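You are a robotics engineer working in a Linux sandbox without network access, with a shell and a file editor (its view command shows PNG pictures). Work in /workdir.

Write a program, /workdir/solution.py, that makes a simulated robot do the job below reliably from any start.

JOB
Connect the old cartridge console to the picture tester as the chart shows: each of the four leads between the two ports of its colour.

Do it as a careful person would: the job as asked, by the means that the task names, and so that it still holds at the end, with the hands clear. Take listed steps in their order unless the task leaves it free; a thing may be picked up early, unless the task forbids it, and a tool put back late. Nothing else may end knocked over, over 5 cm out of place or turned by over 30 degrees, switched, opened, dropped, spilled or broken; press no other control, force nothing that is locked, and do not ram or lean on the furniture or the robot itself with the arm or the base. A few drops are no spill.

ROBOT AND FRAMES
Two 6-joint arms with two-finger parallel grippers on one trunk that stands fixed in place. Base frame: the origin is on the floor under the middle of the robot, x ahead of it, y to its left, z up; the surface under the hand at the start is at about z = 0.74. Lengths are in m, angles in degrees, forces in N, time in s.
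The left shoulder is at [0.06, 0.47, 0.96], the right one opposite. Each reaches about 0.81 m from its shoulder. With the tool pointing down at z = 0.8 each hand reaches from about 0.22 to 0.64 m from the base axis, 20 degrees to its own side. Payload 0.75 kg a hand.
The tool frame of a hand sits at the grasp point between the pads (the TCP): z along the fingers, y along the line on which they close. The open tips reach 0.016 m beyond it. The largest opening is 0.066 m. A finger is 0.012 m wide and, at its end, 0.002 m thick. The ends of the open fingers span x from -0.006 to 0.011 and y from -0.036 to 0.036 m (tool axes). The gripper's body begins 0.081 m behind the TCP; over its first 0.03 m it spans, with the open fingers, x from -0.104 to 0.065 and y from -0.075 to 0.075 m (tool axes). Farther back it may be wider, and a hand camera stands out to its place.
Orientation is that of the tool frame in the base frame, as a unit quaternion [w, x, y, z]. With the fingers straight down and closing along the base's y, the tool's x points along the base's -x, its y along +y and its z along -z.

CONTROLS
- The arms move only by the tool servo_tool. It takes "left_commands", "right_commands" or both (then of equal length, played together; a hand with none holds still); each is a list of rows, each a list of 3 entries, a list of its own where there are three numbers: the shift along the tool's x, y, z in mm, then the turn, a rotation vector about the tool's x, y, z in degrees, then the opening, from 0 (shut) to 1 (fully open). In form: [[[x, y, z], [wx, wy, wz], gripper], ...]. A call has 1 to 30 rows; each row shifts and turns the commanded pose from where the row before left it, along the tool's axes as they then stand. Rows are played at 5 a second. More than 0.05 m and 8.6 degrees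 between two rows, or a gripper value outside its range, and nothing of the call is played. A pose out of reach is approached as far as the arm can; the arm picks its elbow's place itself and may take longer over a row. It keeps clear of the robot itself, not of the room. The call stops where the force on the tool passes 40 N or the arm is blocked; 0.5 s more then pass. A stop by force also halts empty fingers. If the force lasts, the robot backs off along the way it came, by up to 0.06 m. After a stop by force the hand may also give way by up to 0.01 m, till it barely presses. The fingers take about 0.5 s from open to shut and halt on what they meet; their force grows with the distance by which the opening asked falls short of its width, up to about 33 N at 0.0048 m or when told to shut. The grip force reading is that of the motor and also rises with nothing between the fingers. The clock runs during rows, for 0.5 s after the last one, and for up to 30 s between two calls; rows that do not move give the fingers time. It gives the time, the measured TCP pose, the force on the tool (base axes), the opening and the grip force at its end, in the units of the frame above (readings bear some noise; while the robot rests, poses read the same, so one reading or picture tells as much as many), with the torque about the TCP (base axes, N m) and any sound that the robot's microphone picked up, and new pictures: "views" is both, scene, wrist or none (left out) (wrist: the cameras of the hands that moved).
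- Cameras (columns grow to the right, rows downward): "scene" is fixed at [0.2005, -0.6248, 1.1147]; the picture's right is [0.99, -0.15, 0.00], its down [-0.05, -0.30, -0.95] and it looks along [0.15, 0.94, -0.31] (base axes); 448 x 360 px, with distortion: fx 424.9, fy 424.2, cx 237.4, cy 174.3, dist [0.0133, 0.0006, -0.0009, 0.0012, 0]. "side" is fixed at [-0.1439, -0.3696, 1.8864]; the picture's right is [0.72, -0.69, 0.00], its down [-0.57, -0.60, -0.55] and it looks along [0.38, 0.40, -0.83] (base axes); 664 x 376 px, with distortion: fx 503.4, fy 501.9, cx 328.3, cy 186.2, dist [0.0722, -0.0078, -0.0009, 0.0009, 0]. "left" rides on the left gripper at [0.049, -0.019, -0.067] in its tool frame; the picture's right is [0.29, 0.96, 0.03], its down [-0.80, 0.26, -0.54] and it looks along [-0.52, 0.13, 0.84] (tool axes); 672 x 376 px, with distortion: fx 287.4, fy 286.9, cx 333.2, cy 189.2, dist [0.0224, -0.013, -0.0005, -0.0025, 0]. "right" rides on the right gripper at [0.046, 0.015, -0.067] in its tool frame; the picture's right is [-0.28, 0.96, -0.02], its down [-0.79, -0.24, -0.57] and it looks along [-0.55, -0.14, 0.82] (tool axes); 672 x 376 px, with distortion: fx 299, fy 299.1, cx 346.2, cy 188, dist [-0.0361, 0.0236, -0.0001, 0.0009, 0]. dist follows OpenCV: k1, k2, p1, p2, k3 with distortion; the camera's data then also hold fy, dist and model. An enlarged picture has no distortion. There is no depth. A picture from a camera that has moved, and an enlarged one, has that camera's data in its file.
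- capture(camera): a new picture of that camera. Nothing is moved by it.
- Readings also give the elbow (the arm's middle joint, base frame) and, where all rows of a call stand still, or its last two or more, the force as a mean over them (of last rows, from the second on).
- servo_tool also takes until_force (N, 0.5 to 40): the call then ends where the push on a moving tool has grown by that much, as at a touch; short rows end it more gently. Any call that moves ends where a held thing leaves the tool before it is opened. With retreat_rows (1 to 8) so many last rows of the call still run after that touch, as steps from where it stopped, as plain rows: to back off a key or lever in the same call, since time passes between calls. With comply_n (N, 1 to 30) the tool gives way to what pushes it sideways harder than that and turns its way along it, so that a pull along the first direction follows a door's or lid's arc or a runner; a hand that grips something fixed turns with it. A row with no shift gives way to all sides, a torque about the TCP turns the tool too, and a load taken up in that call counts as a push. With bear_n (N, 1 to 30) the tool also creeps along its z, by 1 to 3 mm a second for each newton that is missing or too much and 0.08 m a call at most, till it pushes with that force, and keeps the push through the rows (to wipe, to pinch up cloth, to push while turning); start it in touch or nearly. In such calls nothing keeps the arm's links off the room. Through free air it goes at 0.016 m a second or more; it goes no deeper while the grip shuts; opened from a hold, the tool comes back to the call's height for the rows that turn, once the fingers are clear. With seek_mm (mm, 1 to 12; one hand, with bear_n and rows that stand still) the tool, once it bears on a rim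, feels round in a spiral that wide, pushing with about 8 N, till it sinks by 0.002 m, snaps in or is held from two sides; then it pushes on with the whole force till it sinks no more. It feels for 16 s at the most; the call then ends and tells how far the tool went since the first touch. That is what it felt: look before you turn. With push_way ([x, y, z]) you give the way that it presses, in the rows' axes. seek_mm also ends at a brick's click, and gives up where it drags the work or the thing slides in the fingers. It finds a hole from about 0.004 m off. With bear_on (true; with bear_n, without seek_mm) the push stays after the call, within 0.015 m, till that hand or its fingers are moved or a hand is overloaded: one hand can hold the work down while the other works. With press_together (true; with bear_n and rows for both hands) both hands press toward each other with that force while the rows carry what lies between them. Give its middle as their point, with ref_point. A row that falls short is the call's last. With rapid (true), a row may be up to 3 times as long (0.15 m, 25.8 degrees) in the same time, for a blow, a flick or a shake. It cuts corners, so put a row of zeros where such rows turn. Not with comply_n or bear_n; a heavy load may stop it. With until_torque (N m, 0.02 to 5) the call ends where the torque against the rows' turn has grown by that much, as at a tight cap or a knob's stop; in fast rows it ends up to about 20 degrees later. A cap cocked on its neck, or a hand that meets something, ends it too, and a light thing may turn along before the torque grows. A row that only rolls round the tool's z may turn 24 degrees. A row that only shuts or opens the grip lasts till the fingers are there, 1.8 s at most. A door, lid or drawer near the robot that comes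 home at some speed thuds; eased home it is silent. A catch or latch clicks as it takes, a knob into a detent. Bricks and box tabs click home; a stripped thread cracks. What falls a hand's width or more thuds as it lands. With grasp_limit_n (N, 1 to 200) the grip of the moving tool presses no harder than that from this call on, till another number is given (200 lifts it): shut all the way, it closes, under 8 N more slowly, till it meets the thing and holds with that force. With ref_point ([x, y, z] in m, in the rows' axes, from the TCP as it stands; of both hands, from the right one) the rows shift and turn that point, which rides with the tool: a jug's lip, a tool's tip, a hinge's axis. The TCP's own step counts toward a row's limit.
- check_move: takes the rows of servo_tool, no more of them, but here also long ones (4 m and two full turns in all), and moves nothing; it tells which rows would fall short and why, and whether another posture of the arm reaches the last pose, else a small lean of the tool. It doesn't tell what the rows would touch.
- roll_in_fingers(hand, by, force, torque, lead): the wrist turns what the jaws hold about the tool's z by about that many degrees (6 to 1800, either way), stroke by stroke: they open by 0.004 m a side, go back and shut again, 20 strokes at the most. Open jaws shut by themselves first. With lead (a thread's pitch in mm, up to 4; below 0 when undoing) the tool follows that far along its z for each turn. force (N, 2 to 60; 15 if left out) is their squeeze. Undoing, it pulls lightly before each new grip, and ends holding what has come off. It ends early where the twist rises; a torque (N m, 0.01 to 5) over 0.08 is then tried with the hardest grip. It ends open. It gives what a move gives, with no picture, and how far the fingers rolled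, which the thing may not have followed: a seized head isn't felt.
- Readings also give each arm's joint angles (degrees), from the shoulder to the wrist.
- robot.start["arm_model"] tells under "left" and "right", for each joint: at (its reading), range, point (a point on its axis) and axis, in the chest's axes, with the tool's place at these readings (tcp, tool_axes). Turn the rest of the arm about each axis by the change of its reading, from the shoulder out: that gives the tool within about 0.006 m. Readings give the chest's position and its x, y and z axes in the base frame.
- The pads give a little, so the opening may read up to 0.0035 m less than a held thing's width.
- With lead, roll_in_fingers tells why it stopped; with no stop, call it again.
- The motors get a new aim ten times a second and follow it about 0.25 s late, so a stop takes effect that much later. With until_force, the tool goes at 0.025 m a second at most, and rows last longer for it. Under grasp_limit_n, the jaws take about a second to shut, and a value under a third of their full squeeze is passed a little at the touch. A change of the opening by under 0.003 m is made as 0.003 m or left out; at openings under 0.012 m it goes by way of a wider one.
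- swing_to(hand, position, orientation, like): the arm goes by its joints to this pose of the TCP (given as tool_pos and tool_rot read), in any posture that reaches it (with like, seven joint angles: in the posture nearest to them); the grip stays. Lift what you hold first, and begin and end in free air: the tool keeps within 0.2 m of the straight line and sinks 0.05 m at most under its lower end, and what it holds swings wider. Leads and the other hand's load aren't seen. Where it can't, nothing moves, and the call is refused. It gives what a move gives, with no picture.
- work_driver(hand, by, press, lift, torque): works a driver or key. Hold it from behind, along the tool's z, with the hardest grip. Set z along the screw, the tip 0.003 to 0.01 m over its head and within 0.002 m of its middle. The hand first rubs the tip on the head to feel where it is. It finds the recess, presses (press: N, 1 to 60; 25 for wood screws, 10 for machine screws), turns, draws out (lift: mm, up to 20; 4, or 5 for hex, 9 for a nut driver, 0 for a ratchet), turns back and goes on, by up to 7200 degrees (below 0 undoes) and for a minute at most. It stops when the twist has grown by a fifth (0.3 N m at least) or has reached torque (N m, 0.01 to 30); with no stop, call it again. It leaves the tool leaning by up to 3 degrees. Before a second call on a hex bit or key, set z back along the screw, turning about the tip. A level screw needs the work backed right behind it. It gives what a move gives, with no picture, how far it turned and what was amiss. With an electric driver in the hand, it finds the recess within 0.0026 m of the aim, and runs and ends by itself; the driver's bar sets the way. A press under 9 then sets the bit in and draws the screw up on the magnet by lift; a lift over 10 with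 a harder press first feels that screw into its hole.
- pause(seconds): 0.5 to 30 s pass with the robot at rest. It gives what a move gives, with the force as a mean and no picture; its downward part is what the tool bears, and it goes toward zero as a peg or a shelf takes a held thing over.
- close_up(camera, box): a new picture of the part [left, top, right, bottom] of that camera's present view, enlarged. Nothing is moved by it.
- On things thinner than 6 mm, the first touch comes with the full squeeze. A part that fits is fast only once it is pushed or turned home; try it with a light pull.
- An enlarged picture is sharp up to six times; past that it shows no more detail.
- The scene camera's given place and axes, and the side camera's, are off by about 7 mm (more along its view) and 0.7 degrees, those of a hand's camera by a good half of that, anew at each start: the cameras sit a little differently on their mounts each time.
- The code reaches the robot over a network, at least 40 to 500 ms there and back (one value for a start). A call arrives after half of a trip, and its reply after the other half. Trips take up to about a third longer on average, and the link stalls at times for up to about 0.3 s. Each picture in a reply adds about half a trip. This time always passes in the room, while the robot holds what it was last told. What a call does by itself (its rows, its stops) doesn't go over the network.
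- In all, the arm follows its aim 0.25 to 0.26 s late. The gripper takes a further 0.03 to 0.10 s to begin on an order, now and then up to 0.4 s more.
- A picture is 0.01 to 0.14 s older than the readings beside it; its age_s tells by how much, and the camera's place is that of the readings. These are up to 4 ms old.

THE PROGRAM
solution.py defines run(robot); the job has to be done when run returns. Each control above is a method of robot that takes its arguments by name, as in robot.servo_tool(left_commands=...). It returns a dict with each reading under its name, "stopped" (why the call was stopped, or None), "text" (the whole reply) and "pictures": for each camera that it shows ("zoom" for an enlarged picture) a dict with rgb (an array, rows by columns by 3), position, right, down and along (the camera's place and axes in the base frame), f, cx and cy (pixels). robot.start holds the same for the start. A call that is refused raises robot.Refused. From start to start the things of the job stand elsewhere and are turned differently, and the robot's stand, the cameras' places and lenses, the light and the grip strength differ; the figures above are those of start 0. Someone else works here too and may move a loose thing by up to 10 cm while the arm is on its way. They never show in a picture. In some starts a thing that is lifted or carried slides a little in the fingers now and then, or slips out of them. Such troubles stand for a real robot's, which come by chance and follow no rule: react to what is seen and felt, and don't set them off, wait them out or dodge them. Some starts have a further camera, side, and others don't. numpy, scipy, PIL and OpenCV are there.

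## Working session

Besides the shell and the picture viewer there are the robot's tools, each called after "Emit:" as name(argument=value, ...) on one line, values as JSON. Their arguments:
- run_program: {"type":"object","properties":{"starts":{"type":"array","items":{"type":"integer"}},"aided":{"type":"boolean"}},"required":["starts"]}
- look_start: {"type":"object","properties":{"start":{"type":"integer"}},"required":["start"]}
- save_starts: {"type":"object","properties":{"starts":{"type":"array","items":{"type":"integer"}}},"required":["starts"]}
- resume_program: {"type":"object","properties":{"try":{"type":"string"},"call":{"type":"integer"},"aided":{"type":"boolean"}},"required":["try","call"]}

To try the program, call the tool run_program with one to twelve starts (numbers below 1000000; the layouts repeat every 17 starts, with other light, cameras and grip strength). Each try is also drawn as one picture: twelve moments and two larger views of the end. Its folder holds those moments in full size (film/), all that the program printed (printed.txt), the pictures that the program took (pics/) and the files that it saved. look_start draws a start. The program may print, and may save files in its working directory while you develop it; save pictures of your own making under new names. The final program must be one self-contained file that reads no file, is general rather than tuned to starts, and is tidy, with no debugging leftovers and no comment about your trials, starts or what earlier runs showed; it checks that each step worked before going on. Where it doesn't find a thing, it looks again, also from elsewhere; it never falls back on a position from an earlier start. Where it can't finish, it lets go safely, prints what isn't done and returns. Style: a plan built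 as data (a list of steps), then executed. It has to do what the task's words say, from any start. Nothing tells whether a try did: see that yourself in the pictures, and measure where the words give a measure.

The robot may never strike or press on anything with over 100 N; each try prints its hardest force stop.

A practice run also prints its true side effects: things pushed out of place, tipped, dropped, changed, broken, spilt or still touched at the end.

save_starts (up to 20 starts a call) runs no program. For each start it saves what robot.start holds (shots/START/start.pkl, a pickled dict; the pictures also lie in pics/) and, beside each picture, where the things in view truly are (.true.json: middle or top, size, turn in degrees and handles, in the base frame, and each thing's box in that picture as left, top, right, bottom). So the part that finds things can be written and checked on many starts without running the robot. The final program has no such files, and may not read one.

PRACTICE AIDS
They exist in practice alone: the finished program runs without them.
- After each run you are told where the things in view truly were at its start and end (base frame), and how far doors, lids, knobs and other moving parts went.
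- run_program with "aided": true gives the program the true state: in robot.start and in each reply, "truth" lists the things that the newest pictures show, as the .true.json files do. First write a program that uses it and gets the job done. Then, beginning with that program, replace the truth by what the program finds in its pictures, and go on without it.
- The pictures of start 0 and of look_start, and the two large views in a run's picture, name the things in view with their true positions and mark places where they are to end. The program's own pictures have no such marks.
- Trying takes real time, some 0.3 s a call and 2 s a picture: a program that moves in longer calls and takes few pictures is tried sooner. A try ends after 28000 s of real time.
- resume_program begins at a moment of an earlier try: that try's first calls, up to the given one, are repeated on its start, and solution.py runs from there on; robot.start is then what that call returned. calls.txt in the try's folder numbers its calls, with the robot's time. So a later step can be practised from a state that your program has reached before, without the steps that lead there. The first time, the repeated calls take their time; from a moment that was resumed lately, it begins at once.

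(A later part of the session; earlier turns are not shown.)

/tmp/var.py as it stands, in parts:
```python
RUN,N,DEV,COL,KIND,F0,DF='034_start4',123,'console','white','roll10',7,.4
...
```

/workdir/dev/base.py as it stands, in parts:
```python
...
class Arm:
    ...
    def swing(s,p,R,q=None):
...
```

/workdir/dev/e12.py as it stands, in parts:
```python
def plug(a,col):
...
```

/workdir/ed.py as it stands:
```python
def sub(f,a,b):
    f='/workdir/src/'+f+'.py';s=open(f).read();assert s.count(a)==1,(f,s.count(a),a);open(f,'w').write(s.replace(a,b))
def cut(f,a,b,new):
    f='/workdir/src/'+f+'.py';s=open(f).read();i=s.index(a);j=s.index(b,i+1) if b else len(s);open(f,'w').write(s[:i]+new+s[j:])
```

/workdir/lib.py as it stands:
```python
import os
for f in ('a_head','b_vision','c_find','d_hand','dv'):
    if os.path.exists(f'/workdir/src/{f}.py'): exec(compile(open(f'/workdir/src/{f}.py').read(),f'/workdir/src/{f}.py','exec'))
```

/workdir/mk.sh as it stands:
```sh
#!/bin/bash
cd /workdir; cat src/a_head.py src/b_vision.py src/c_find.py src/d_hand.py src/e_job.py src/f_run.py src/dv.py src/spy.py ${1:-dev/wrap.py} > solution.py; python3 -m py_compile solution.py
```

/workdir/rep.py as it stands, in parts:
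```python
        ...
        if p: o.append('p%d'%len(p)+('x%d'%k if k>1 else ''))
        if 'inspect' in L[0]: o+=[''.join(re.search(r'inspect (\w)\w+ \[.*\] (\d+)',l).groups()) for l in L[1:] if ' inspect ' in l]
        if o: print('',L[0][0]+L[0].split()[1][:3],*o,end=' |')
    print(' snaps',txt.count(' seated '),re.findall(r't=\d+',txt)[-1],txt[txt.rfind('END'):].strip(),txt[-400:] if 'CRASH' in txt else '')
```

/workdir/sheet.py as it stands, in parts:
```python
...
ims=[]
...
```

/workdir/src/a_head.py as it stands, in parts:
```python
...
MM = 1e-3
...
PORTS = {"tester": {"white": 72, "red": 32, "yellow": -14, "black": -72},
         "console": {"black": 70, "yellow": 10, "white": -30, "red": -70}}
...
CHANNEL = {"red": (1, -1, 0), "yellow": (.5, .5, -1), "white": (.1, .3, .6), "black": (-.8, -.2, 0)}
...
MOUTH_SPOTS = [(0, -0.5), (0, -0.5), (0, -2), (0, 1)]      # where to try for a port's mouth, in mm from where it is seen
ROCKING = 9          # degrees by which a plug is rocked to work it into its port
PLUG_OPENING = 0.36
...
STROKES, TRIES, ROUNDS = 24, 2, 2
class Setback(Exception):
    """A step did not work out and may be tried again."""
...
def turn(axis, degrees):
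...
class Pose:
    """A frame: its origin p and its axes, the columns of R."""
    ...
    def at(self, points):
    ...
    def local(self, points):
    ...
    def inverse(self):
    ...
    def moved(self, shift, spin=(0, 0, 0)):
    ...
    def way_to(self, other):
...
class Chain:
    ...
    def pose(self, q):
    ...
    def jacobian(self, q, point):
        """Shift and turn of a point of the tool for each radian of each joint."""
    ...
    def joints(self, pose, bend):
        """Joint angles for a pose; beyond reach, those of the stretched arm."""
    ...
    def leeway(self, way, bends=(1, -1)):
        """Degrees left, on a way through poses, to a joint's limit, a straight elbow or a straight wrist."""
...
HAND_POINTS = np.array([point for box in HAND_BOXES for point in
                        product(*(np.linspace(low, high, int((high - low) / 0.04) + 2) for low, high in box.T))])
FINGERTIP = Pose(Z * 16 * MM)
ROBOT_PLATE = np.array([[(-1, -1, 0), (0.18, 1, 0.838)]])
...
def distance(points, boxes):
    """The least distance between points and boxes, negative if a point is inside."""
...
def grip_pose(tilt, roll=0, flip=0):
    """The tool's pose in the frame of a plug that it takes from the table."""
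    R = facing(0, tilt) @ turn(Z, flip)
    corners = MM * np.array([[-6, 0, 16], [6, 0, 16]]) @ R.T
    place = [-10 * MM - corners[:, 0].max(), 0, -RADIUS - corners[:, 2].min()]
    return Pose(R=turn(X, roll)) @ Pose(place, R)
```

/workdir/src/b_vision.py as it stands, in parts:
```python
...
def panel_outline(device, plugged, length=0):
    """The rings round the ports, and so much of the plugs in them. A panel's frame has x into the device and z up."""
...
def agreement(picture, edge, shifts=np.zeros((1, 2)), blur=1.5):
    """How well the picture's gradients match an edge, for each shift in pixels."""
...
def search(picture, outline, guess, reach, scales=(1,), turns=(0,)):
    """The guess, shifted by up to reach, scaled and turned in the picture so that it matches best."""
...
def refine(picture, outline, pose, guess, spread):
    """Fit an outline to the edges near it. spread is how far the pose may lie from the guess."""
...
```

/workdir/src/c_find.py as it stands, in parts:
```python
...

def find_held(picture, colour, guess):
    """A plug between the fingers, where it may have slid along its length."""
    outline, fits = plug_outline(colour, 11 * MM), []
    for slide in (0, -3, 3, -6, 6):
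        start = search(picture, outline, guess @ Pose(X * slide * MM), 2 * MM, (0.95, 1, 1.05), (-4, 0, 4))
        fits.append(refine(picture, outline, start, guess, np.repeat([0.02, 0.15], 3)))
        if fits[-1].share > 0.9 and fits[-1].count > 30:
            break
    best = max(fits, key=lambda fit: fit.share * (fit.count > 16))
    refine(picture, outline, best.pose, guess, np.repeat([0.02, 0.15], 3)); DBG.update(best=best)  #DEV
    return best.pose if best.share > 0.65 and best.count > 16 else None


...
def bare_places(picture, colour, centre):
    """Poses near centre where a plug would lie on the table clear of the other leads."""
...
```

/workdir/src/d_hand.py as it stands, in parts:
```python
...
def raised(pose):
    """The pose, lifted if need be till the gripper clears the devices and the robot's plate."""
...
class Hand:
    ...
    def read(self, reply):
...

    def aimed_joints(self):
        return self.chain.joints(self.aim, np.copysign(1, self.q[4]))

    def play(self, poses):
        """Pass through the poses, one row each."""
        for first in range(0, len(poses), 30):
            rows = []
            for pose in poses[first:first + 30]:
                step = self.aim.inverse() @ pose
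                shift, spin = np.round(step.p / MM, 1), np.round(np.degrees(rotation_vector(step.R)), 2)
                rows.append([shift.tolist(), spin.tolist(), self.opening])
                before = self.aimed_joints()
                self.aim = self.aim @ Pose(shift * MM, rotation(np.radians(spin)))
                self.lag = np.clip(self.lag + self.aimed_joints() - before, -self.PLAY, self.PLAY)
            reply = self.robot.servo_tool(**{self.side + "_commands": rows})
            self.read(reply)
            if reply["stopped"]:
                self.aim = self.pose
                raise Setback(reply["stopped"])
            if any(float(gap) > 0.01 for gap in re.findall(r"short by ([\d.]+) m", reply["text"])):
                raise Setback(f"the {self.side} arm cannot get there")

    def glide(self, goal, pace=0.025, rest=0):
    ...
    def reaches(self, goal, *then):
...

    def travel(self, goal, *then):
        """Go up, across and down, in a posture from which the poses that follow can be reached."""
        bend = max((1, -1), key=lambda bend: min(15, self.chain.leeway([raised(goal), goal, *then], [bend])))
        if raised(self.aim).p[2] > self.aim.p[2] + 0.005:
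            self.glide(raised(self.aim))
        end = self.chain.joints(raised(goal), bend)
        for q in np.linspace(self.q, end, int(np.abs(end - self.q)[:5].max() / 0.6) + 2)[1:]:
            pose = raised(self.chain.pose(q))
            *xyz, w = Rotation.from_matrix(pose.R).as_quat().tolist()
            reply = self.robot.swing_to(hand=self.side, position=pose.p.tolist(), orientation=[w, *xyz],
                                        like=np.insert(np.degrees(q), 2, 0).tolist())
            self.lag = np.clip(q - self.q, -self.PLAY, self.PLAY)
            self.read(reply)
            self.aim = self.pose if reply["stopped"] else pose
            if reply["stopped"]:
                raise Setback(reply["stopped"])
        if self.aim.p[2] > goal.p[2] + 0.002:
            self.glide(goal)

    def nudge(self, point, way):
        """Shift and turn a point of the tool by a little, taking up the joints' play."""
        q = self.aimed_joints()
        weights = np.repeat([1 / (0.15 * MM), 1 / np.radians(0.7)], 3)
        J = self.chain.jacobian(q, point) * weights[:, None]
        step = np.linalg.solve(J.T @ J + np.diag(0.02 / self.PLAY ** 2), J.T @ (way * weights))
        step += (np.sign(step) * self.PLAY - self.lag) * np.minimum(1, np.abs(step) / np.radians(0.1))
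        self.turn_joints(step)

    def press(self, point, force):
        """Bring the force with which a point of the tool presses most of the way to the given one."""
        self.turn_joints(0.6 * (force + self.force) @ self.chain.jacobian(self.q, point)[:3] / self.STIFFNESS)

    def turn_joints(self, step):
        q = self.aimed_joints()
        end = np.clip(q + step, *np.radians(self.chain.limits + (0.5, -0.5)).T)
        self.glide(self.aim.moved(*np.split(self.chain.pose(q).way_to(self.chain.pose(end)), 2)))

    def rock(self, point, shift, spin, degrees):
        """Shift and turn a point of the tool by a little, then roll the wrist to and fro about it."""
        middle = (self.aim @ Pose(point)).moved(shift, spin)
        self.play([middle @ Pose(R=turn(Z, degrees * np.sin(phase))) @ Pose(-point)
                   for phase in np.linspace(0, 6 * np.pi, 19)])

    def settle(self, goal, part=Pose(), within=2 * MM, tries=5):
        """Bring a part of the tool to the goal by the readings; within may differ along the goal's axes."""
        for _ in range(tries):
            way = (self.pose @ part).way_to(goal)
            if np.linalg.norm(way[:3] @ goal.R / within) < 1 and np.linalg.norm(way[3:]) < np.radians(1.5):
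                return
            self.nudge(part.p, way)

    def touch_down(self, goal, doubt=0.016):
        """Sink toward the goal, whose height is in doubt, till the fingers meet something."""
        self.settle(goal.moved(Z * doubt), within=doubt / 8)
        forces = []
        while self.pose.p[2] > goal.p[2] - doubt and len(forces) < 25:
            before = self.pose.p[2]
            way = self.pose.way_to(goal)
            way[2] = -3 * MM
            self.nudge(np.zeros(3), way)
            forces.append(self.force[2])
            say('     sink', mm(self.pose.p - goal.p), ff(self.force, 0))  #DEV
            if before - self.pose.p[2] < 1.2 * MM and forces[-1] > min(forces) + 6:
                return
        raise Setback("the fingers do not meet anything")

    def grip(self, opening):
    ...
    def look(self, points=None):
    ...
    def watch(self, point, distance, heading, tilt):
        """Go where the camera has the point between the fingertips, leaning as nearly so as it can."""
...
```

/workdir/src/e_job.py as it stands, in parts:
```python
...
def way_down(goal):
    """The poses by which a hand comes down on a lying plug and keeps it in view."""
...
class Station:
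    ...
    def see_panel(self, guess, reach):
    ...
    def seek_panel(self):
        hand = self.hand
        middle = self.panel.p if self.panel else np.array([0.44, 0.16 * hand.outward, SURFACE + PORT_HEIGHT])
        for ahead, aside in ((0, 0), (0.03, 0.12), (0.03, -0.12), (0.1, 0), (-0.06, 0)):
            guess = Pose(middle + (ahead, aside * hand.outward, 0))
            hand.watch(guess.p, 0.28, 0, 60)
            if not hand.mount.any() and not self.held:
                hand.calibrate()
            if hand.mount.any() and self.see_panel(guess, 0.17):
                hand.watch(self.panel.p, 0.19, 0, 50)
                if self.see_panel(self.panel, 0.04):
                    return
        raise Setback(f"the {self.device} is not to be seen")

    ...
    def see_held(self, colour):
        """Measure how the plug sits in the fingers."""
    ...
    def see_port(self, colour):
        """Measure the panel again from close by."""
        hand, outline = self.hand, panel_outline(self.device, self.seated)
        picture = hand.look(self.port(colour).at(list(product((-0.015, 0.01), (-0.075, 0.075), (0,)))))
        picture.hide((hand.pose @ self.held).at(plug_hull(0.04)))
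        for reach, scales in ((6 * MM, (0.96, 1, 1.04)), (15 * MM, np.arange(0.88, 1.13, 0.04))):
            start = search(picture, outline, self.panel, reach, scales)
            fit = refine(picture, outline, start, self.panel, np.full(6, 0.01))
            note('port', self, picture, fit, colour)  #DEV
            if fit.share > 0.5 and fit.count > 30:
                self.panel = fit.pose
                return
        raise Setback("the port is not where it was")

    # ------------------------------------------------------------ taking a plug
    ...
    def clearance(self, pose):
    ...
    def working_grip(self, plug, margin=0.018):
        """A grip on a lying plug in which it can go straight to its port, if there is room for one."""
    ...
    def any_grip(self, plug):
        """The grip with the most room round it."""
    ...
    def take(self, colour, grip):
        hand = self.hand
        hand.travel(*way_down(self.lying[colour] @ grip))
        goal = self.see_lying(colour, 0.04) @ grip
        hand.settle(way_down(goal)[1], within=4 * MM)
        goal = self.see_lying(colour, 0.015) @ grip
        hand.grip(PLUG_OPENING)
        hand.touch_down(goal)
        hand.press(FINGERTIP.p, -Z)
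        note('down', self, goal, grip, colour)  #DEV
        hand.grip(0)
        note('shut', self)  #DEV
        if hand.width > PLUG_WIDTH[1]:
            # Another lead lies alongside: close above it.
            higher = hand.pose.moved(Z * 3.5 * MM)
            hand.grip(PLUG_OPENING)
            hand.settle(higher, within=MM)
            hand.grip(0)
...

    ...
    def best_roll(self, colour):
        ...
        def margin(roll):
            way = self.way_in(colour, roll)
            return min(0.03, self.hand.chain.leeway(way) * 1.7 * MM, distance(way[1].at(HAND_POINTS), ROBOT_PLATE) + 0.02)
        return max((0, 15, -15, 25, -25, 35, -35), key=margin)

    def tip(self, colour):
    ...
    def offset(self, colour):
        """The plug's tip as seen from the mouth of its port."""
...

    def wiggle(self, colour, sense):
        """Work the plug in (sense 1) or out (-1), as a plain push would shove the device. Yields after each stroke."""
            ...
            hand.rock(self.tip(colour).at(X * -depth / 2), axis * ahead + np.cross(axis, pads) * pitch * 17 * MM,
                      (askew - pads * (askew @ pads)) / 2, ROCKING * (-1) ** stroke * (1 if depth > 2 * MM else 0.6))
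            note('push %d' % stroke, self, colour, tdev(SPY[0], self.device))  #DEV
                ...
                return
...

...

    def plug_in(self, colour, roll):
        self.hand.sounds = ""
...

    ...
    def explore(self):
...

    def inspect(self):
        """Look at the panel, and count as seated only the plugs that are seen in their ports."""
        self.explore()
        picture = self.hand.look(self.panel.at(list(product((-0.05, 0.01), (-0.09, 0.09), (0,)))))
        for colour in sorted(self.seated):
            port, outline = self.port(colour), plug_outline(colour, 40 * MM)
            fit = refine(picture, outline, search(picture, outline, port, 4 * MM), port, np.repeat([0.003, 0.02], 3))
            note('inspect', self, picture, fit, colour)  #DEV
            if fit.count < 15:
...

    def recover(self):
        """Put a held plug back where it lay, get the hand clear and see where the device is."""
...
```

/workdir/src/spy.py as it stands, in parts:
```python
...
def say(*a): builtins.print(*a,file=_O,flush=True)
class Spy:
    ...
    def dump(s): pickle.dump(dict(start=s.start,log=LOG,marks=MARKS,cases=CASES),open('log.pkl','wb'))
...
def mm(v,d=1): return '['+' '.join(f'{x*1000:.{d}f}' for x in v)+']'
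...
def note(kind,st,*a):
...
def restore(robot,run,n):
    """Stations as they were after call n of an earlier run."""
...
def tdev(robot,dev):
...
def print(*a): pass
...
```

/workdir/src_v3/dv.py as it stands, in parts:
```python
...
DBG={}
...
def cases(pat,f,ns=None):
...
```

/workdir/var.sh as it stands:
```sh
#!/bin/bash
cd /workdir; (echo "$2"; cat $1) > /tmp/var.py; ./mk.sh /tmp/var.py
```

View /workdir/v/a.png

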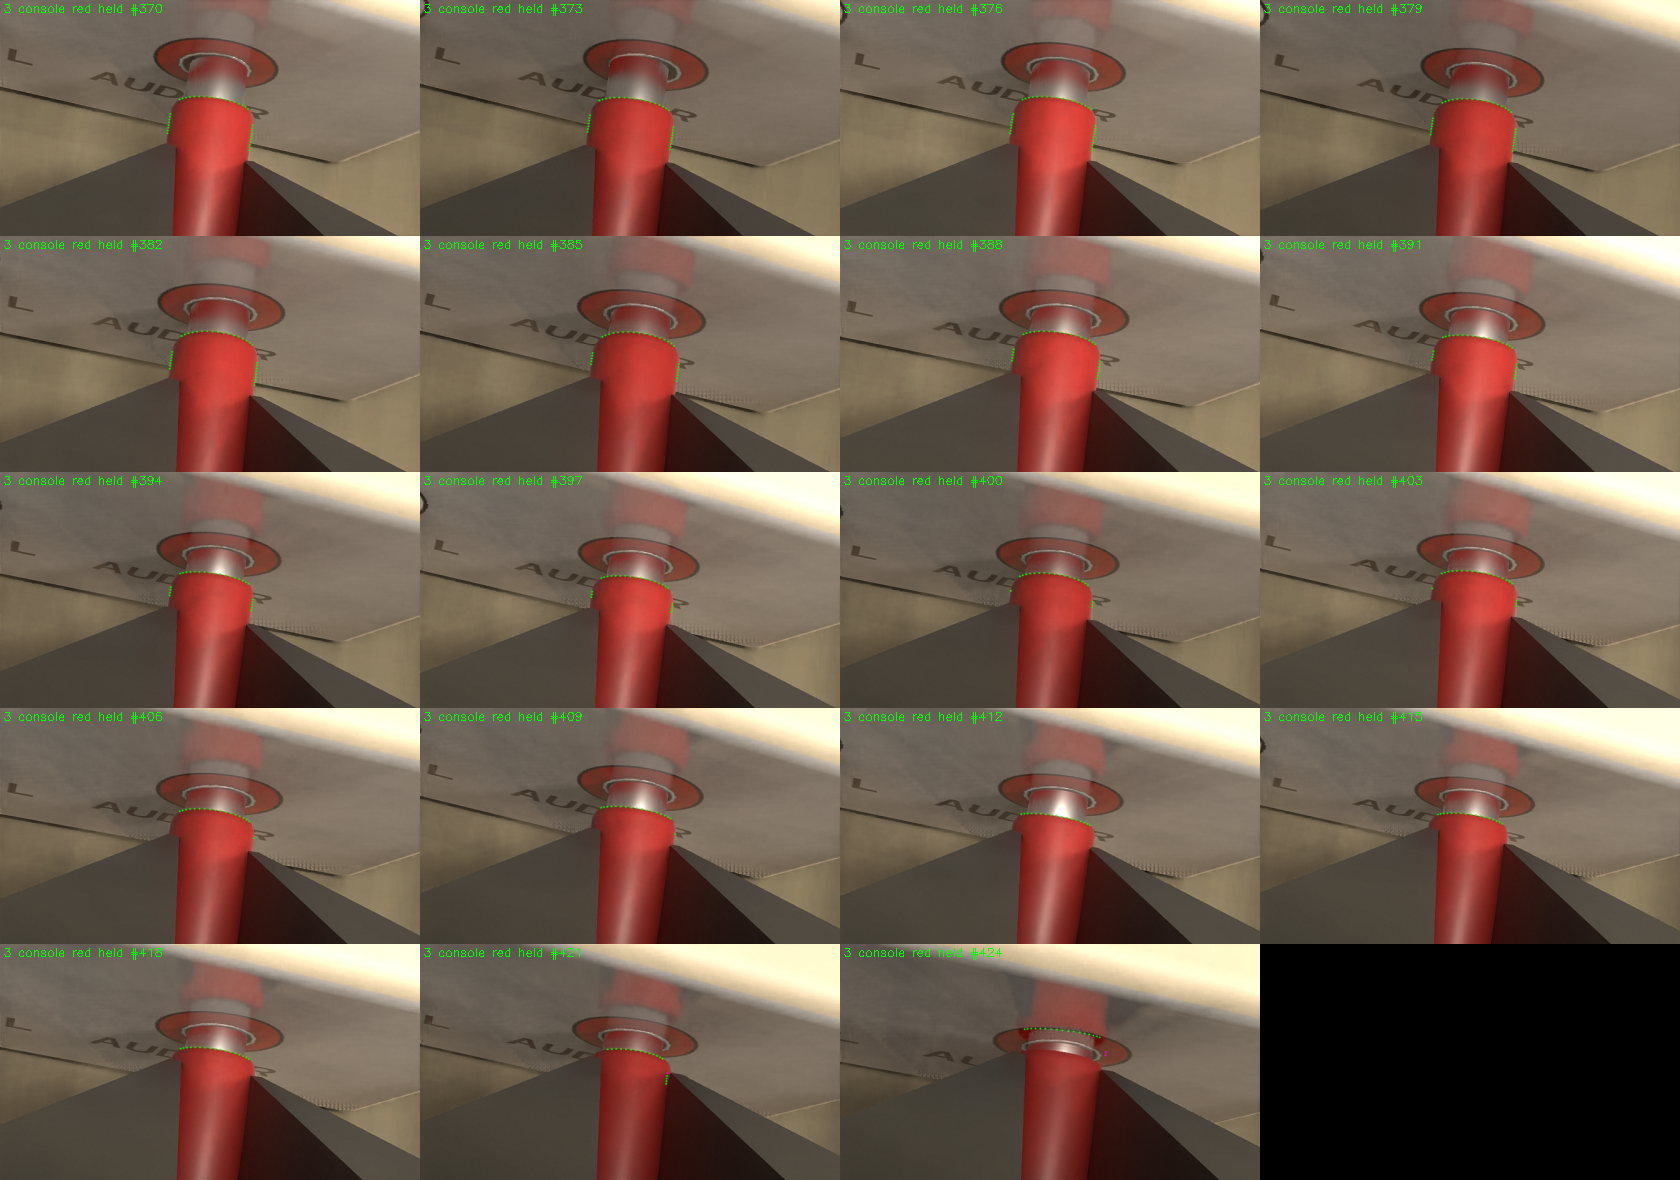

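```bash
cd /workdir && python3 - <<'E'
exec(open('ed.py').read())
sub('e_job','''        for reach, scales in ((6 * MM, (0.96, 1, 1.04)), (15 * MM, np.arange(0.88, 1.13, 0.04))):
            start = search(picture, outline, self.panel, reach, scales)
            fit = refine(picture, outline, start, self.panel, np.full(6, 0.01))
            note('port', self, picture, fit, colour)  #DEV
            if fit.share > 0.5 and fit.count > 30:
                self.panel = fit.pose
                return
        raise Setback("the port is not where it was")
''','''        fits = []
        for reach, steps in ((6 * MM, np.arange(-1, 2)), (15 * MM, np.arange(-3, 4))):
            start = search(picture, outline, self.panel, reach, 1 + 0.04 * steps, 2 * steps)
            fits.append(refine(picture, outline, start, self.panel, np.full(6, 0.01)))
            note('port', self, picture, fits[-1], colour)  #DEV
            if fits[-1].share > 0.7:
                break
        best = max(fits, key=lambda fit: fit.count)
        if best.share > 0.5 and best.count > 30:
            self.panel = best.pose
        elif not self.see_panel(self.panel, 0.03):
            raise Setback("the port is not where it was")
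''')
sub('e_job','''            return min(0.03, self.hand.chain.leeway(way) * 1.7 * MM, distance(way[1].at(HAND_POINTS), ROBOT_PLATE) + 0.02)
''','''            room = distance(way[1].at(HAND_POINTS), ROBOT_PLATE) / MM
            return min(self.hand.chain.leeway([raised(way[0]), *way], [1]), 20) + min(room, 5) - abs(roll) / 4
''')
sub('d_hand','if before - self.pose.p[2] < 1.2 * MM and forces[-1] > min(forces) + 6:','if forces[-1] > min(forces) + (6 if before - self.pose.p[2] < 1.2 * MM else 12):')
sub('d_hand','        forces = []\n','        forces = [self.force[2]]\n')
cut('d_hand','    def rock(self','    def settle(','''    def rock(self, point, shift, spin, swing):
        """Shift and turn a point of the tool by a little, then swing to and fro about it (tool axes, degrees)."""
        middle = (self.aim @ Pose(point)).moved(shift, spin)
        self.play([middle @ Pose(R=turn(swing, np.sin(phase))) @ Pose(-point)
                   for phase in np.linspace(0, 6 * np.pi, 25)])

''')
sub('e_job','ROCKING * (-1) ** stroke * (1 if depth > 2 * MM else 0.6))','SWING(self, stroke) * (-1) ** stroke * (1 if depth > 2 * MM else 0.6))')
E
cat > dev/g2.py <<'E'
def dev3(robot,dev):
    t=tdev(robot,dev);return np.r_[np.array(t[0][:2])*1000,t[1]] if t else np.zeros(3)
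def run(robot):
  try:
    robot=Spy(robot);S=restore(robot,RUN,N);s=S[DEV=='console'];h=s.hand;c=COL;o=[]
    D=pickle.load(open(f'/workdir/runs/{RUN}/log.pkl','rb'));k=[k for k in D['cases'] if k['f']=='find_held' and k['n']<=N and k['res']][-1]
    s.held=h.pose.inverse()@Pose(*k['res'][1:]);s.see_panel(s.panel,.03);s.see_held(c);s.see_port(c);s.see_port(c)
    d0=dev3(robot,DEV)
    for i in s.wiggle(c,1):
        o.append('%.0f/%.1f/%.0f/%.1f'%(-h.force@s.panel.R[:,0],s.offset(c)[0]*1000,np.degrees(np.arcsin(s.held.R[2,0])),s.held.p@s.held.R[:,0]*1000))
        if i>12: break
  except Exception: say('VAR',traceback.format_exc()[-200:].replace('\n',' '))
  finally: say('VAR',*o,'snap' in h.sounds,mm(s.held.p),dev3(robot,DEV)-d0);robot.dump()
E
./var.sh dev/g2.py "RUN,N,DEV,COL='040_start3',389,'console','red';SWING=lambda s,i:s.held.R[:,0]*12"
```

```text
(no output)
```

Emit:
resume_program(try="040_start3", call=389, aided=true)

```text
start 3: the program ran to its end; ended at 566 s after 17 calls; force stops 0; side effects: av right console plug is still touched; picture: runs/041_start3/film.png
truly, at the start (base frame, m): red lead middle [0.238, -0.036, 0.745]; red plug middle [0.256, 0.247, 0.748], turned -4.0 degrees; red plug middle [0.221, -0.318, 0.748], turned -4.0 degrees; black lead middle [0.288, -0.028, 0.745]; black plug middle [0.299, 0.255, 0.748], turned -2.0 degrees; black plug middle [0.278, -0.312, 0.748], turned -2.0 degrees; yellow lead middle [0.333, -0.107, 0.745]; yellow plug middle [0.312, 0.175, 0.748], turned 5.0 degrees; yellow plug middle [0.358, -0.389, 0.748], turned 4.0 degrees; white lead middle [0.371, -0.007, 0.745]; white plug middle [0.387, 0.272, 0.748], turned -6.0 degrees; white plug middle [0.33, -0.28, 0.748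], turned -25.0 degrees; old cartridge console middle [0.458, 0.051, 0.787], turned -92.0 degrees; picture tester middle [0.445, -0.195, 0.783], turned -83.0 degrees; wiring chart middle [0.642, -0.02, 0.884], turned -93.0 degrees
truly, at the end (base frame, m): red lead middle [0.264, -0.067, 0.752]; red plug middle [0.404, -0.028, 0.778], turned -89.0 degrees; red plug middle [0.221, -0.302, 0.748], turned -4.0 degrees; black lead middle [0.287, -0.027, 0.752]; black plug middle [0.388, 0.104, 0.776], turned -82.0 degrees; black plug middle [0.274, -0.293, 0.748], turned 177.0 degrees; yellow lead middle [0.32, -0.113, 0.749]; yellow plug middle [0.394, 0.048, 0.776], turned -82.0 degrees; yellow plug middle [0.357, -0.378, 0.748], turned 5.0 degrees; white lead middle [0.347, -0.019, 0.757]; white plug middle [0.399, 0.01, 0.776], turned -83.0 degrees; white plug middle [0.333, -0.254, 0.748], turned 168.0 degrees; old cartridge console middle [0.461, 0.044, 0.787], turned -83.0 degrees; picture tester middle [0.445, -0.195, 0.783], turned -83.0 degrees; wiring chart middle [0.642, -0.02, 0.884], turned -93.0 degrees; video board leaflet middle [0.504, -0.285, 0.518], turned -3.0 degrees
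truly, parts that move: light switch rocker turns from -7 (shut) to 7 (open) degrees: 7 at the start, 7 to 7 on the way, 7 at the end
```

```bash
cd /workdir && grep VAR runs/041*/out.txt; ./var.sh dev/g2.py "RUN,N,DEV,COL='040_start3',389,'console','red';SWING=lambda s,i:unit(s.held.R[:,0]+Z)*12"
```

```text
VAR 5/4.0/34/19.9 3/4.2/33/19.4 4/4.1/40/21.3 3/4.3/34/18.9 True [6.2 0.4 24.5] [0. 0. 1.]
```

Emit:
resume_program(try="040_start3", call=389, aided=true)

```text
start 3: the program ran to its end; ended at 602 s after 32 calls; force stops 0; side effects: av right console plug is still touched; picture: runs/042_start3/film.png
truly, at the start (base frame, m): red lead middle [0.238, -0.036, 0.745]; red plug middle [0.256, 0.247, 0.748], turned -4.0 degrees; red plug middle [0.221, -0.318, 0.748], turned -4.0 degrees; black lead middle [0.288, -0.028, 0.745]; black plug middle [0.299, 0.255, 0.748], turned -2.0 degrees; black plug middle [0.278, -0.312, 0.748], turned -2.0 degrees; yellow lead middle [0.333, -0.107, 0.745]; yellow plug middle [0.312, 0.175, 0.748], turned 5.0 degrees; yellow plug middle [0.358, -0.389, 0.748], turned 4.0 degrees; white lead middle [0.371, -0.007, 0.745]; white plug middle [0.387, 0.272, 0.748], turned -6.0 degrees; white plug middle [0.33, -0.28, 0.748], turned -25.0 degrees; old cartridge console middle [0.458, 0.051, 0.787], turned -92.0 degrees; picture tester middle [0.445, -0.195, 0.783], turned -83.0 degrees; wiring chart middle [0.642, -0.02, 0.884], turned -93.0 degrees
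truly, at the end (base frame, m): red lead middle [0.264, -0.068, 0.751]; red plug middle [0.405, -0.03, 0.776], turned -81.0 degrees; red plug middle [0.221, -0.302, 0.748], turned -4.0 degrees; black lead middle [0.287, -0.027, 0.752]; black plug middle [0.388, 0.103, 0.776], turned -82.0 degrees; black plug middle [0.274, -0.293, 0.748], turned 178.0 degrees; yellow lead middle [0.32, -0.114, 0.749]; yellow plug middle [0.395, 0.046, 0.776], turned -81.0 degrees; yellow plug middle [0.357, -0.378, 0.748], turned 5.0 degrees; white lead middle [0.347, -0.019, 0.757]; white plug middle [0.4, 0.009, 0.776], turned -82.0 degrees; white plug middle [0.333, -0.254, 0.748], turned 168.0 degrees; old cartridge console middle [0.462, 0.043, 0.787], turned -82.0 degrees; picture tester middle [0.445, -0.195, 0.783], turned -83.0 degrees; wiring chart middle [0.642, -0.02, 0.884], turned -93.0 degrees; video board leaflet middle [0.504, -0.285, 0.518], turned -3.0 degrees
```

```bash
cd /workdir && grep VAR runs/042*/out.txt
```

```text
VAR 5/3.6/34/19.7 4/3.7/31/18.6 3/3.8/38/20.5 3/4.1/34/18.9 6/4.4/38/20.0 6/4.3/35/18.4 5/5.3/39/20.1 5/4.2/35/17.0 4/6.2/39/19.7 True [1.2 2.1 29.7] [ 1. -1.  2.]
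```

```bash
cd /workdir && python3 - <<'E'
exec(open('ed.py').read())
sub('c_find','def find_held(','''def port_is_empty(picture, device, panel, colour):
    """Tells whether the parts of a port that its plug would cover are in plain sight."""
    port, eye = panel @ Pose(Y * PORTS[device][colour] * MM), picture.camera.p

    def match(outline):
        edges = [edge for edge in outline if edge.colour == colour]
        shifts = np.array(list(product(range(-2, 3), repeat=2)))
        return max(sum(agreement(picture, edge, shifts, 1) for edge in edges)) / sum(len(edge.points) for edge in edges)

    DBG.update(m=(match(panel_outline(device, ())(panel, eye)), match(panel_outline(device, [colour], 14 * MM)(panel, eye))))  #DEV
    return match(panel_outline(device, ())(panel, eye)) > match(panel_outline(device, [colour], 14 * MM)(panel, eye))


def find_held(''')
E
cat > t18.py <<'E'
exec(open('lib.py').read())
R={}
for pat in sys.argv[1:]:
  for s,n,pic,a,res in cases(pat+'*','find_panel'):
    if a[3]==.04 and res:
        for c in CHANNEL:
            port_is_empty(pic,a[0],res,c);R.setdefault((c,c in a[1]),[]).append((round(float(DBG['m'][0]-DBG['m'][1]),2),round(float(DBG['m'][0]),2),pat,s,n))
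for k,v in sorted(R.items()): v.sort(reverse=k[1]);print(k,len(v),v[:4],v[len(v)//2][:2])
E
OMP_NUM_THREADS=1 python3 t18.py 040 039 030_start0 030_start10 02[5-9]
```

```text
Traceback (most recent call last):
  File "/workdir/t18.py", line 5, in <module>
    if a[3]==.04 and res:
       ~^^^
IndexError: list index out of range
```

```bash
cd /workdir && sed -i 's/if a\[3\]==.04/if len(a)>3 and a[3]==.04/' t18.py; OMP_NUM_THREADS=1 python3 t18.py 040 039 030_start0 030_start10 02[5-9]; python3 sheet.py a.png 2 672 'inspect inspect' '040_start4'
```

```text
('black', False) 82 [(0.33, 0.71, '039', '0', 19), (0.37, 0.7, '030_start0', '0', 19), (0.38, 0.72, '040', '0', 19), (0.42, 0.97, '030_start10', '10', 1019)] (0.66, 0.98)
('black', True) 9 [(-0.01, 0.74, '040', '4', 746), (-0.01, 0.74, '030_start10', '10', 1590), (-0.11, 0.73, '040', '4', 756), (-0.17, 0.73, '030_start10', '10', 1853)] (-0.17, 0.72)
('red', False) 69 [(0.06, 0.41, '030_start0', '0', 1008), (0.19, 0.49, '030_start0', '0', 666), (0.3, 0.47, '030_start0', '0', 60), (0.3, 0.55, '030_start0', '0', 375)] (0.54, 0.9)
('red', True) 22 [(0.22, 0.63, '030_start0', '0', 2328), (0.07, 0.51, '030_start0', '0', 1852), (0.05, 0.51, '030_start0', '0', 1863), (0.04, 0.46, '030_start0', '0', 995)] (-0.09, 0.19)
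('white', False) 77 [(-0.32, 0.12, '030_start0', '0', 1047), (-0.22, 0.04, '030_start0', '0', 1087), (-0.22, 0.15, '030_start0', '0', 1274), (-0.18, 0.03, '030_start0', '0', 1518)] (0.45, 0.95)
('white', True) 14 [(-0.03, 0.2, '040', '4', 746), (-0.54, 0.2, '040', '4', 756), (-0.7, 0.17, '030_start10', '10', 1275), (-0.72, 0.17, '030_start10', '10', 772)] (-0.74, 0.14)
('yellow', False) 57 [(0.07, 0.39, '030_start0', '0', 1008), (0.27, 0.63, '030_start0', '0', 1866), (0.38, 0.73, '030_start10', '10', 114), (0.4, 0.74, '030_start0', '0', 67)] (0.63, 0.98)
('yellow', True) 34 [(-0.23, 0.7, '040', '4', 756), (-0.26, 0.7, '030_start10', '10', 1849), (-0.27, 0.68, '030_start10', '10', 1853), (-0.33, 0.61, '040', '4', 746)] (-0.48, 0.47)
2
```

View /workdir/v/a.png

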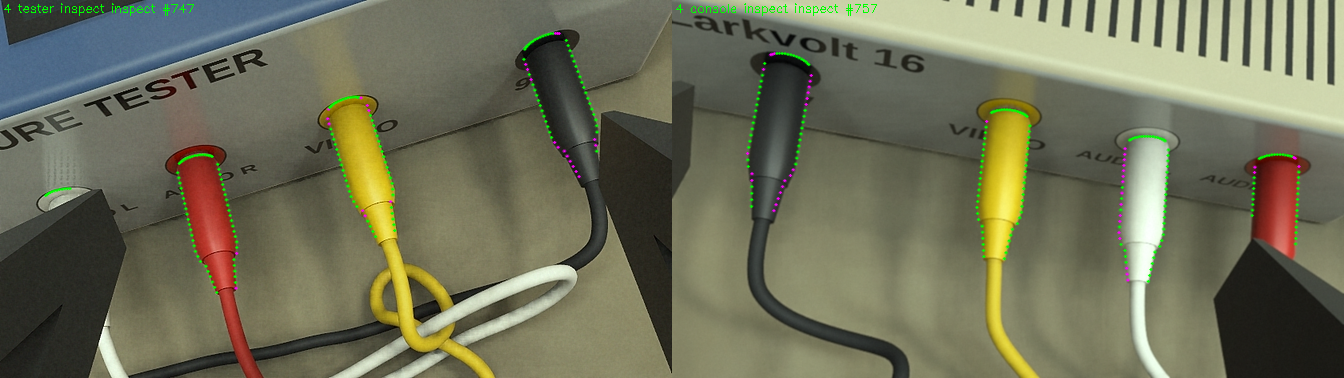

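```bash
cd /workdir && python3 - <<'E'
exec(open('ed.py').read())
cut('c_find','def port_is_empty','def find_held(','''def port_is_empty(picture, device, panel, colour):
    """Tells whether a port looks much more like an empty one than like one with its plug in."""
    def match(plugged):
        outline = panel_outline(device, plugged, 14 * MM)
        edges = [edge for edge in outline(panel, picture.camera.p) if edge.colour == colour]
        scores = sum(agreement(picture, edge, np.array([*product(range(-2, 3), repeat=2)]), 1) for edge in edges)
        return scores.max() / sum(len(edge.points) for edge in edges)
    return match([]) > match([colour]) + 0.25


''')
cut('e_job','    def inspect','    def recover','''    def inspect(self):
        """See whether a plug has come out again."""
        self.explore()
        picture = self.hand.look()
        self.seated -= {colour for colour in self.seated if port_is_empty(picture, self.device, self.panel, colour)}
        say('  inspect', self.seated)  #DEV

''')
sub('e_job','hand.watch(self.panel.p, 0.19, 0, 50)','hand.watch(self.panel.at(X * -0.025), 0.18, 0, 50)')
cut('e_job','    def wiggle','    def plug_in','''    def swing(self, colour):
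        """How to rock the plug: gently with the wrist at the mouth, then about its own axis if the arm can."""
        hand, depth = self.hand, self.offset(colour)[0]
        twist = self.held.R[:, 0] * TWIST
        way = [hand.aim @ Pose(R=turn(twist, part)) for part in (-1, -0.5, 0, 0.5, 1)]
        if depth > 3 * MM and hand.chain.leeway(way, [hand.bend()]) > 4:
            return twist
        return Z * ROLL * (1 if depth > 2 * MM else 0.6)

    def wiggle(self, colour, sense):
        """Work the plug in (sense 1) or out (-1), as a plain push would shove the device. Yields after each stroke."""
        hand, pushes, before = self.hand, [], self.port(colour)
        for stroke in range(STROKES):
            axis, pads = self.panel.R[:, 0], hand.pose.R[:, 1]
            pivot = self.tip(colour).at(X * -self.offset(colour)[0] / 2)
            slid, before = sense * before.local(self.port(colour).p)[0] > MM, self.port(colour)
            pushes.append(-sense * hand.force @ axis)
            more = 0 if slid else np.clip((7 + 0.4 * stroke - np.mean(pushes[-2:])) / 2, 0, 1.2)
            shift = hand.give(pivot, axis * sense * more)
            shift /= max(1, np.linalg.norm(shift) / (2.5 * MM))
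            # The plug pivots about the line of the pads, so a shift of the hand straightens it that way.
            askew = np.cross((hand.pose @ self.held).R[:, 0], axis)
            shift += np.cross(axis, pads) * np.clip(askew @ pads, -0.12, 0.12) * 13 * MM
            hand.rock(pivot, shift, (askew - pads * (askew @ pads)) / 2, self.swing(colour) * (-1) ** stroke)
            note('push %d' % stroke, self, colour, tdev(SPY[0], self.device))  #DEV
            if sense > 0 and "snap" in hand.sounds:
                return
            self.see_held(colour)
            self.see_port(colour)
            yield stroke

    def push_home(self, colour):
        """Tells whether the plug snapped home."""
        for stroke in self.wiggle(colour, 1):
            depth, *across = self.offset(colour) / MM
            if depth < 2 and stroke > 5 or depth < 0.8 and np.linalg.norm(across) > 1.7:
                break
        return "snap" in self.hand.sounds

    def back_out(self, colour):
        if np.linalg.norm(self.offset(colour)) < 0.02:
            if self.offset(colour)[0] > 2.5 * MM:
                for _ in self.wiggle(colour, -1):
                    if self.offset(colour)[0] < 2.5 * MM:
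                        break
            self.hand.glide(self.hand.aim.moved(self.panel.R[:, 0] * -0.025), 4 * MM)

''')
sub('a_head','ROCKING = 9          # degrees','ROLL, TWIST = 9, 12  # degrees')
sub('a_head','place = [-10 * MM','place = [-12 * MM')
cut('d_hand','    def aimed_joints','    def play','''    def bend(self):
        return np.copysign(1, self.q[4])

    def aimed_joints(self):
        return self.chain.joints(self.aim, self.bend())

''')
cut('d_hand','    def press(self','    def rock(self','''    def give(self, point, force):
        """How far the soft joints let a point of the tool yield to a force."""
        J = self.chain.jacobian(self.q, point)[:3]
        return J / self.STIFFNESS @ J.T @ force

''')
sub('d_hand','        self.turn_joints(step)\n','''        end = np.clip(q + step, *np.radians(self.chain.limits + (0.5, -0.5)).T)
        self.glide(self.aim.moved(*np.split(self.chain.pose(q).way_to(self.chain.pose(end)), 2)))
''')
sub('e_job','hand.press(FINGERTIP.p, -Z)','hand.glide(hand.aim.moved(hand.give(FINGERTIP, 0.6 * hand.force)))')
sub('a_head','FINGERTIP = Pose(Z * 16 * MM)','FINGERTIP = Z * 16 * MM')
cut('d_hand','    def travel(self','    def nudge','''    def swing_to(self, q):
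        """Go to these joint angles, or above where they lead."""
        pose = raised(self.chain.pose(q))
        *xyz, w = Rotation.from_matrix(pose.R).as_quat().tolist()
        reply = self.robot.swing_to(hand=self.side, position=pose.p.tolist(), orientation=[w, *xyz],
                                    like=np.insert(np.degrees(q), 2, 0).tolist())
        self.lag = np.clip(q - self.q, -self.PLAY, self.PLAY)
        self.read(reply)
        self.aim = self.pose if reply["stopped"] else pose
        if reply["stopped"]:
            raise Setback(reply["stopped"])

    def travel(self, goal, *then):
        """Go up, across and down, in a posture from which the poses that follow can be reached."""
        bend = max((1, -1), key=lambda bend: min(10, self.chain.leeway([raised(goal), goal, *then], [bend])))
        if raised(self.aim).p[2] > self.aim.p[2] + 0.005:
            self.glide(raised(self.aim))
        end = self.chain.joints(raised(goal), bend)
        for q in np.linspace(self.q, end, int(np.abs(end - self.q)[:5].max() / 0.6) + 2)[1:-1]:
            with suppress(self.robot.Refused):
                self.swing_to(q)
        self.swing_to(end)
        if self.aim.p[2] > goal.p[2] + 0.002:
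            self.glide(goal)

''')
s=open('rep.py').read()
a=s.index("        if 'inspect' in L[0]");b=s.index("        if o: print")
s=s[:a]+"""        if 'inspect' in L[0]: o+=[str(l.count("'")//2) for l in L[1:] if ' inspect ' in l]
"""+s[b:]
open('rep.py','w').write(s)
E
grep -n FINGERTIP src/*.py
cat > t19.py <<'E'
exec(open('lib.py').read());exec(open('src/e_job.py').read());os.chdir('/tmp');exec(open('/workdir/src/spy.py').read());print=builtins.print
class R: pass
run,n,dev,colour=sys.argv[1],int(sys.argv[2]),sys.argv[3],sys.argv[4]
S=restore(R(),run,n);s=S[dev=='console'];pic=next(cases(run,'find_plug',[n]))[2];plug=s.lying[colour];grip=s.any_grip(plug)
print(plug.p,s.panel.p,np.degrees(np.arcsin(grip.R[:2,2])),grip.R[0,0])
for tilt in (0,15,-15,30,-30): print(tilt,[(round(1000*s.clearance(plug@grip_pose(tilt,r,f))),round(s.hand.chain.leeway(way_down(plug@grip_pose(tilt,r,f))))) for f in (0,180) for r in (0,8,-8,16,-16)])
O=sorted(bare_places(pic,colour,plug.p),key=lambda o:2*o[1]+np.linalg.norm(plug.way_to(o[0])[:3])+.1*abs(plug.way_to(o[0])[5]));k=0
for i,(p,c) in enumerate(O):
    if s.working_grip(p,.022):
        print(i,np.round(plug.way_to(p)[[0,1,5]]*1000),round(c,3),round(1000*s.clearance(p@grip)),bool(s.working_grip(p,.03)),s.hand.reaches(*way_down(p@grip)));k+=1
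        if k>8: break
print(np.linalg.norm(plug.p-s.other.lying[colour].p))
E
python3 t19.py 040_start10 35 console white
```

```text
src/a_head.py:172:FINGERTIP = Z * 16 * MM
src/e_job.py:159:        hand.glide(hand.aim.moved(hand.give(FINGERTIP, 0.6 * hand.force)))
[0.4409 0.3635 0.7303] [0.4641 0.2252 0.7691] [-15.    -15.441] 0.9659258262890683
0 [(2, 30), (-5, 31), (10, 18), (-13, 27), (18, 6), (2, 30), (-5, 31), (10, 18), (-13, 27), (18, 6)]
15 [(1, 33), (-9, 29), (9, 28), (-22, 25), (17, 20), (1, 33), (-9, 29), (9, 23), (-22, 25), (17, 18)]
-15 [(0, 32), (-4, 31), (9, 21), (-5, 27), (19, 12), (0, 32), (-4, 31), (9, 21), (-5, 27), (19, 12)]
30 [(-12, 28), (-23, 25), (-2, 30), (-35, 21), (7, 32), (-12, 28), (-23, 25), (-2, 27), (-35, 21), (7, 31)]
-30 [(15, 31), (12, 28), (18, 29), (10, 24), (24, 29), (15, 31), (12, 28), (18, 33), (10, 24), (24, 29)]
78 [  -8.   -8. -342.] 0.001 26 False True
94 [  -8.  -16. -342.] -0.0 23 False True
126 [  -8.  -24. -342.] 0.0 19 False True
222 [   8.    0. -691.] 0.0 19 False True
223 [ -16.  -40. -342.] 0.0 16 False True
240 [   8.   -8. -691.] 0.0 14 False True
261 [  -8.    0. -342.] 0.02 29 False True
279 [ -16.  -48. -342.] 0.0 16 False True
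288 [ -16.  -32. -342.] 0.008 19 False True
0.5816858257529753
```

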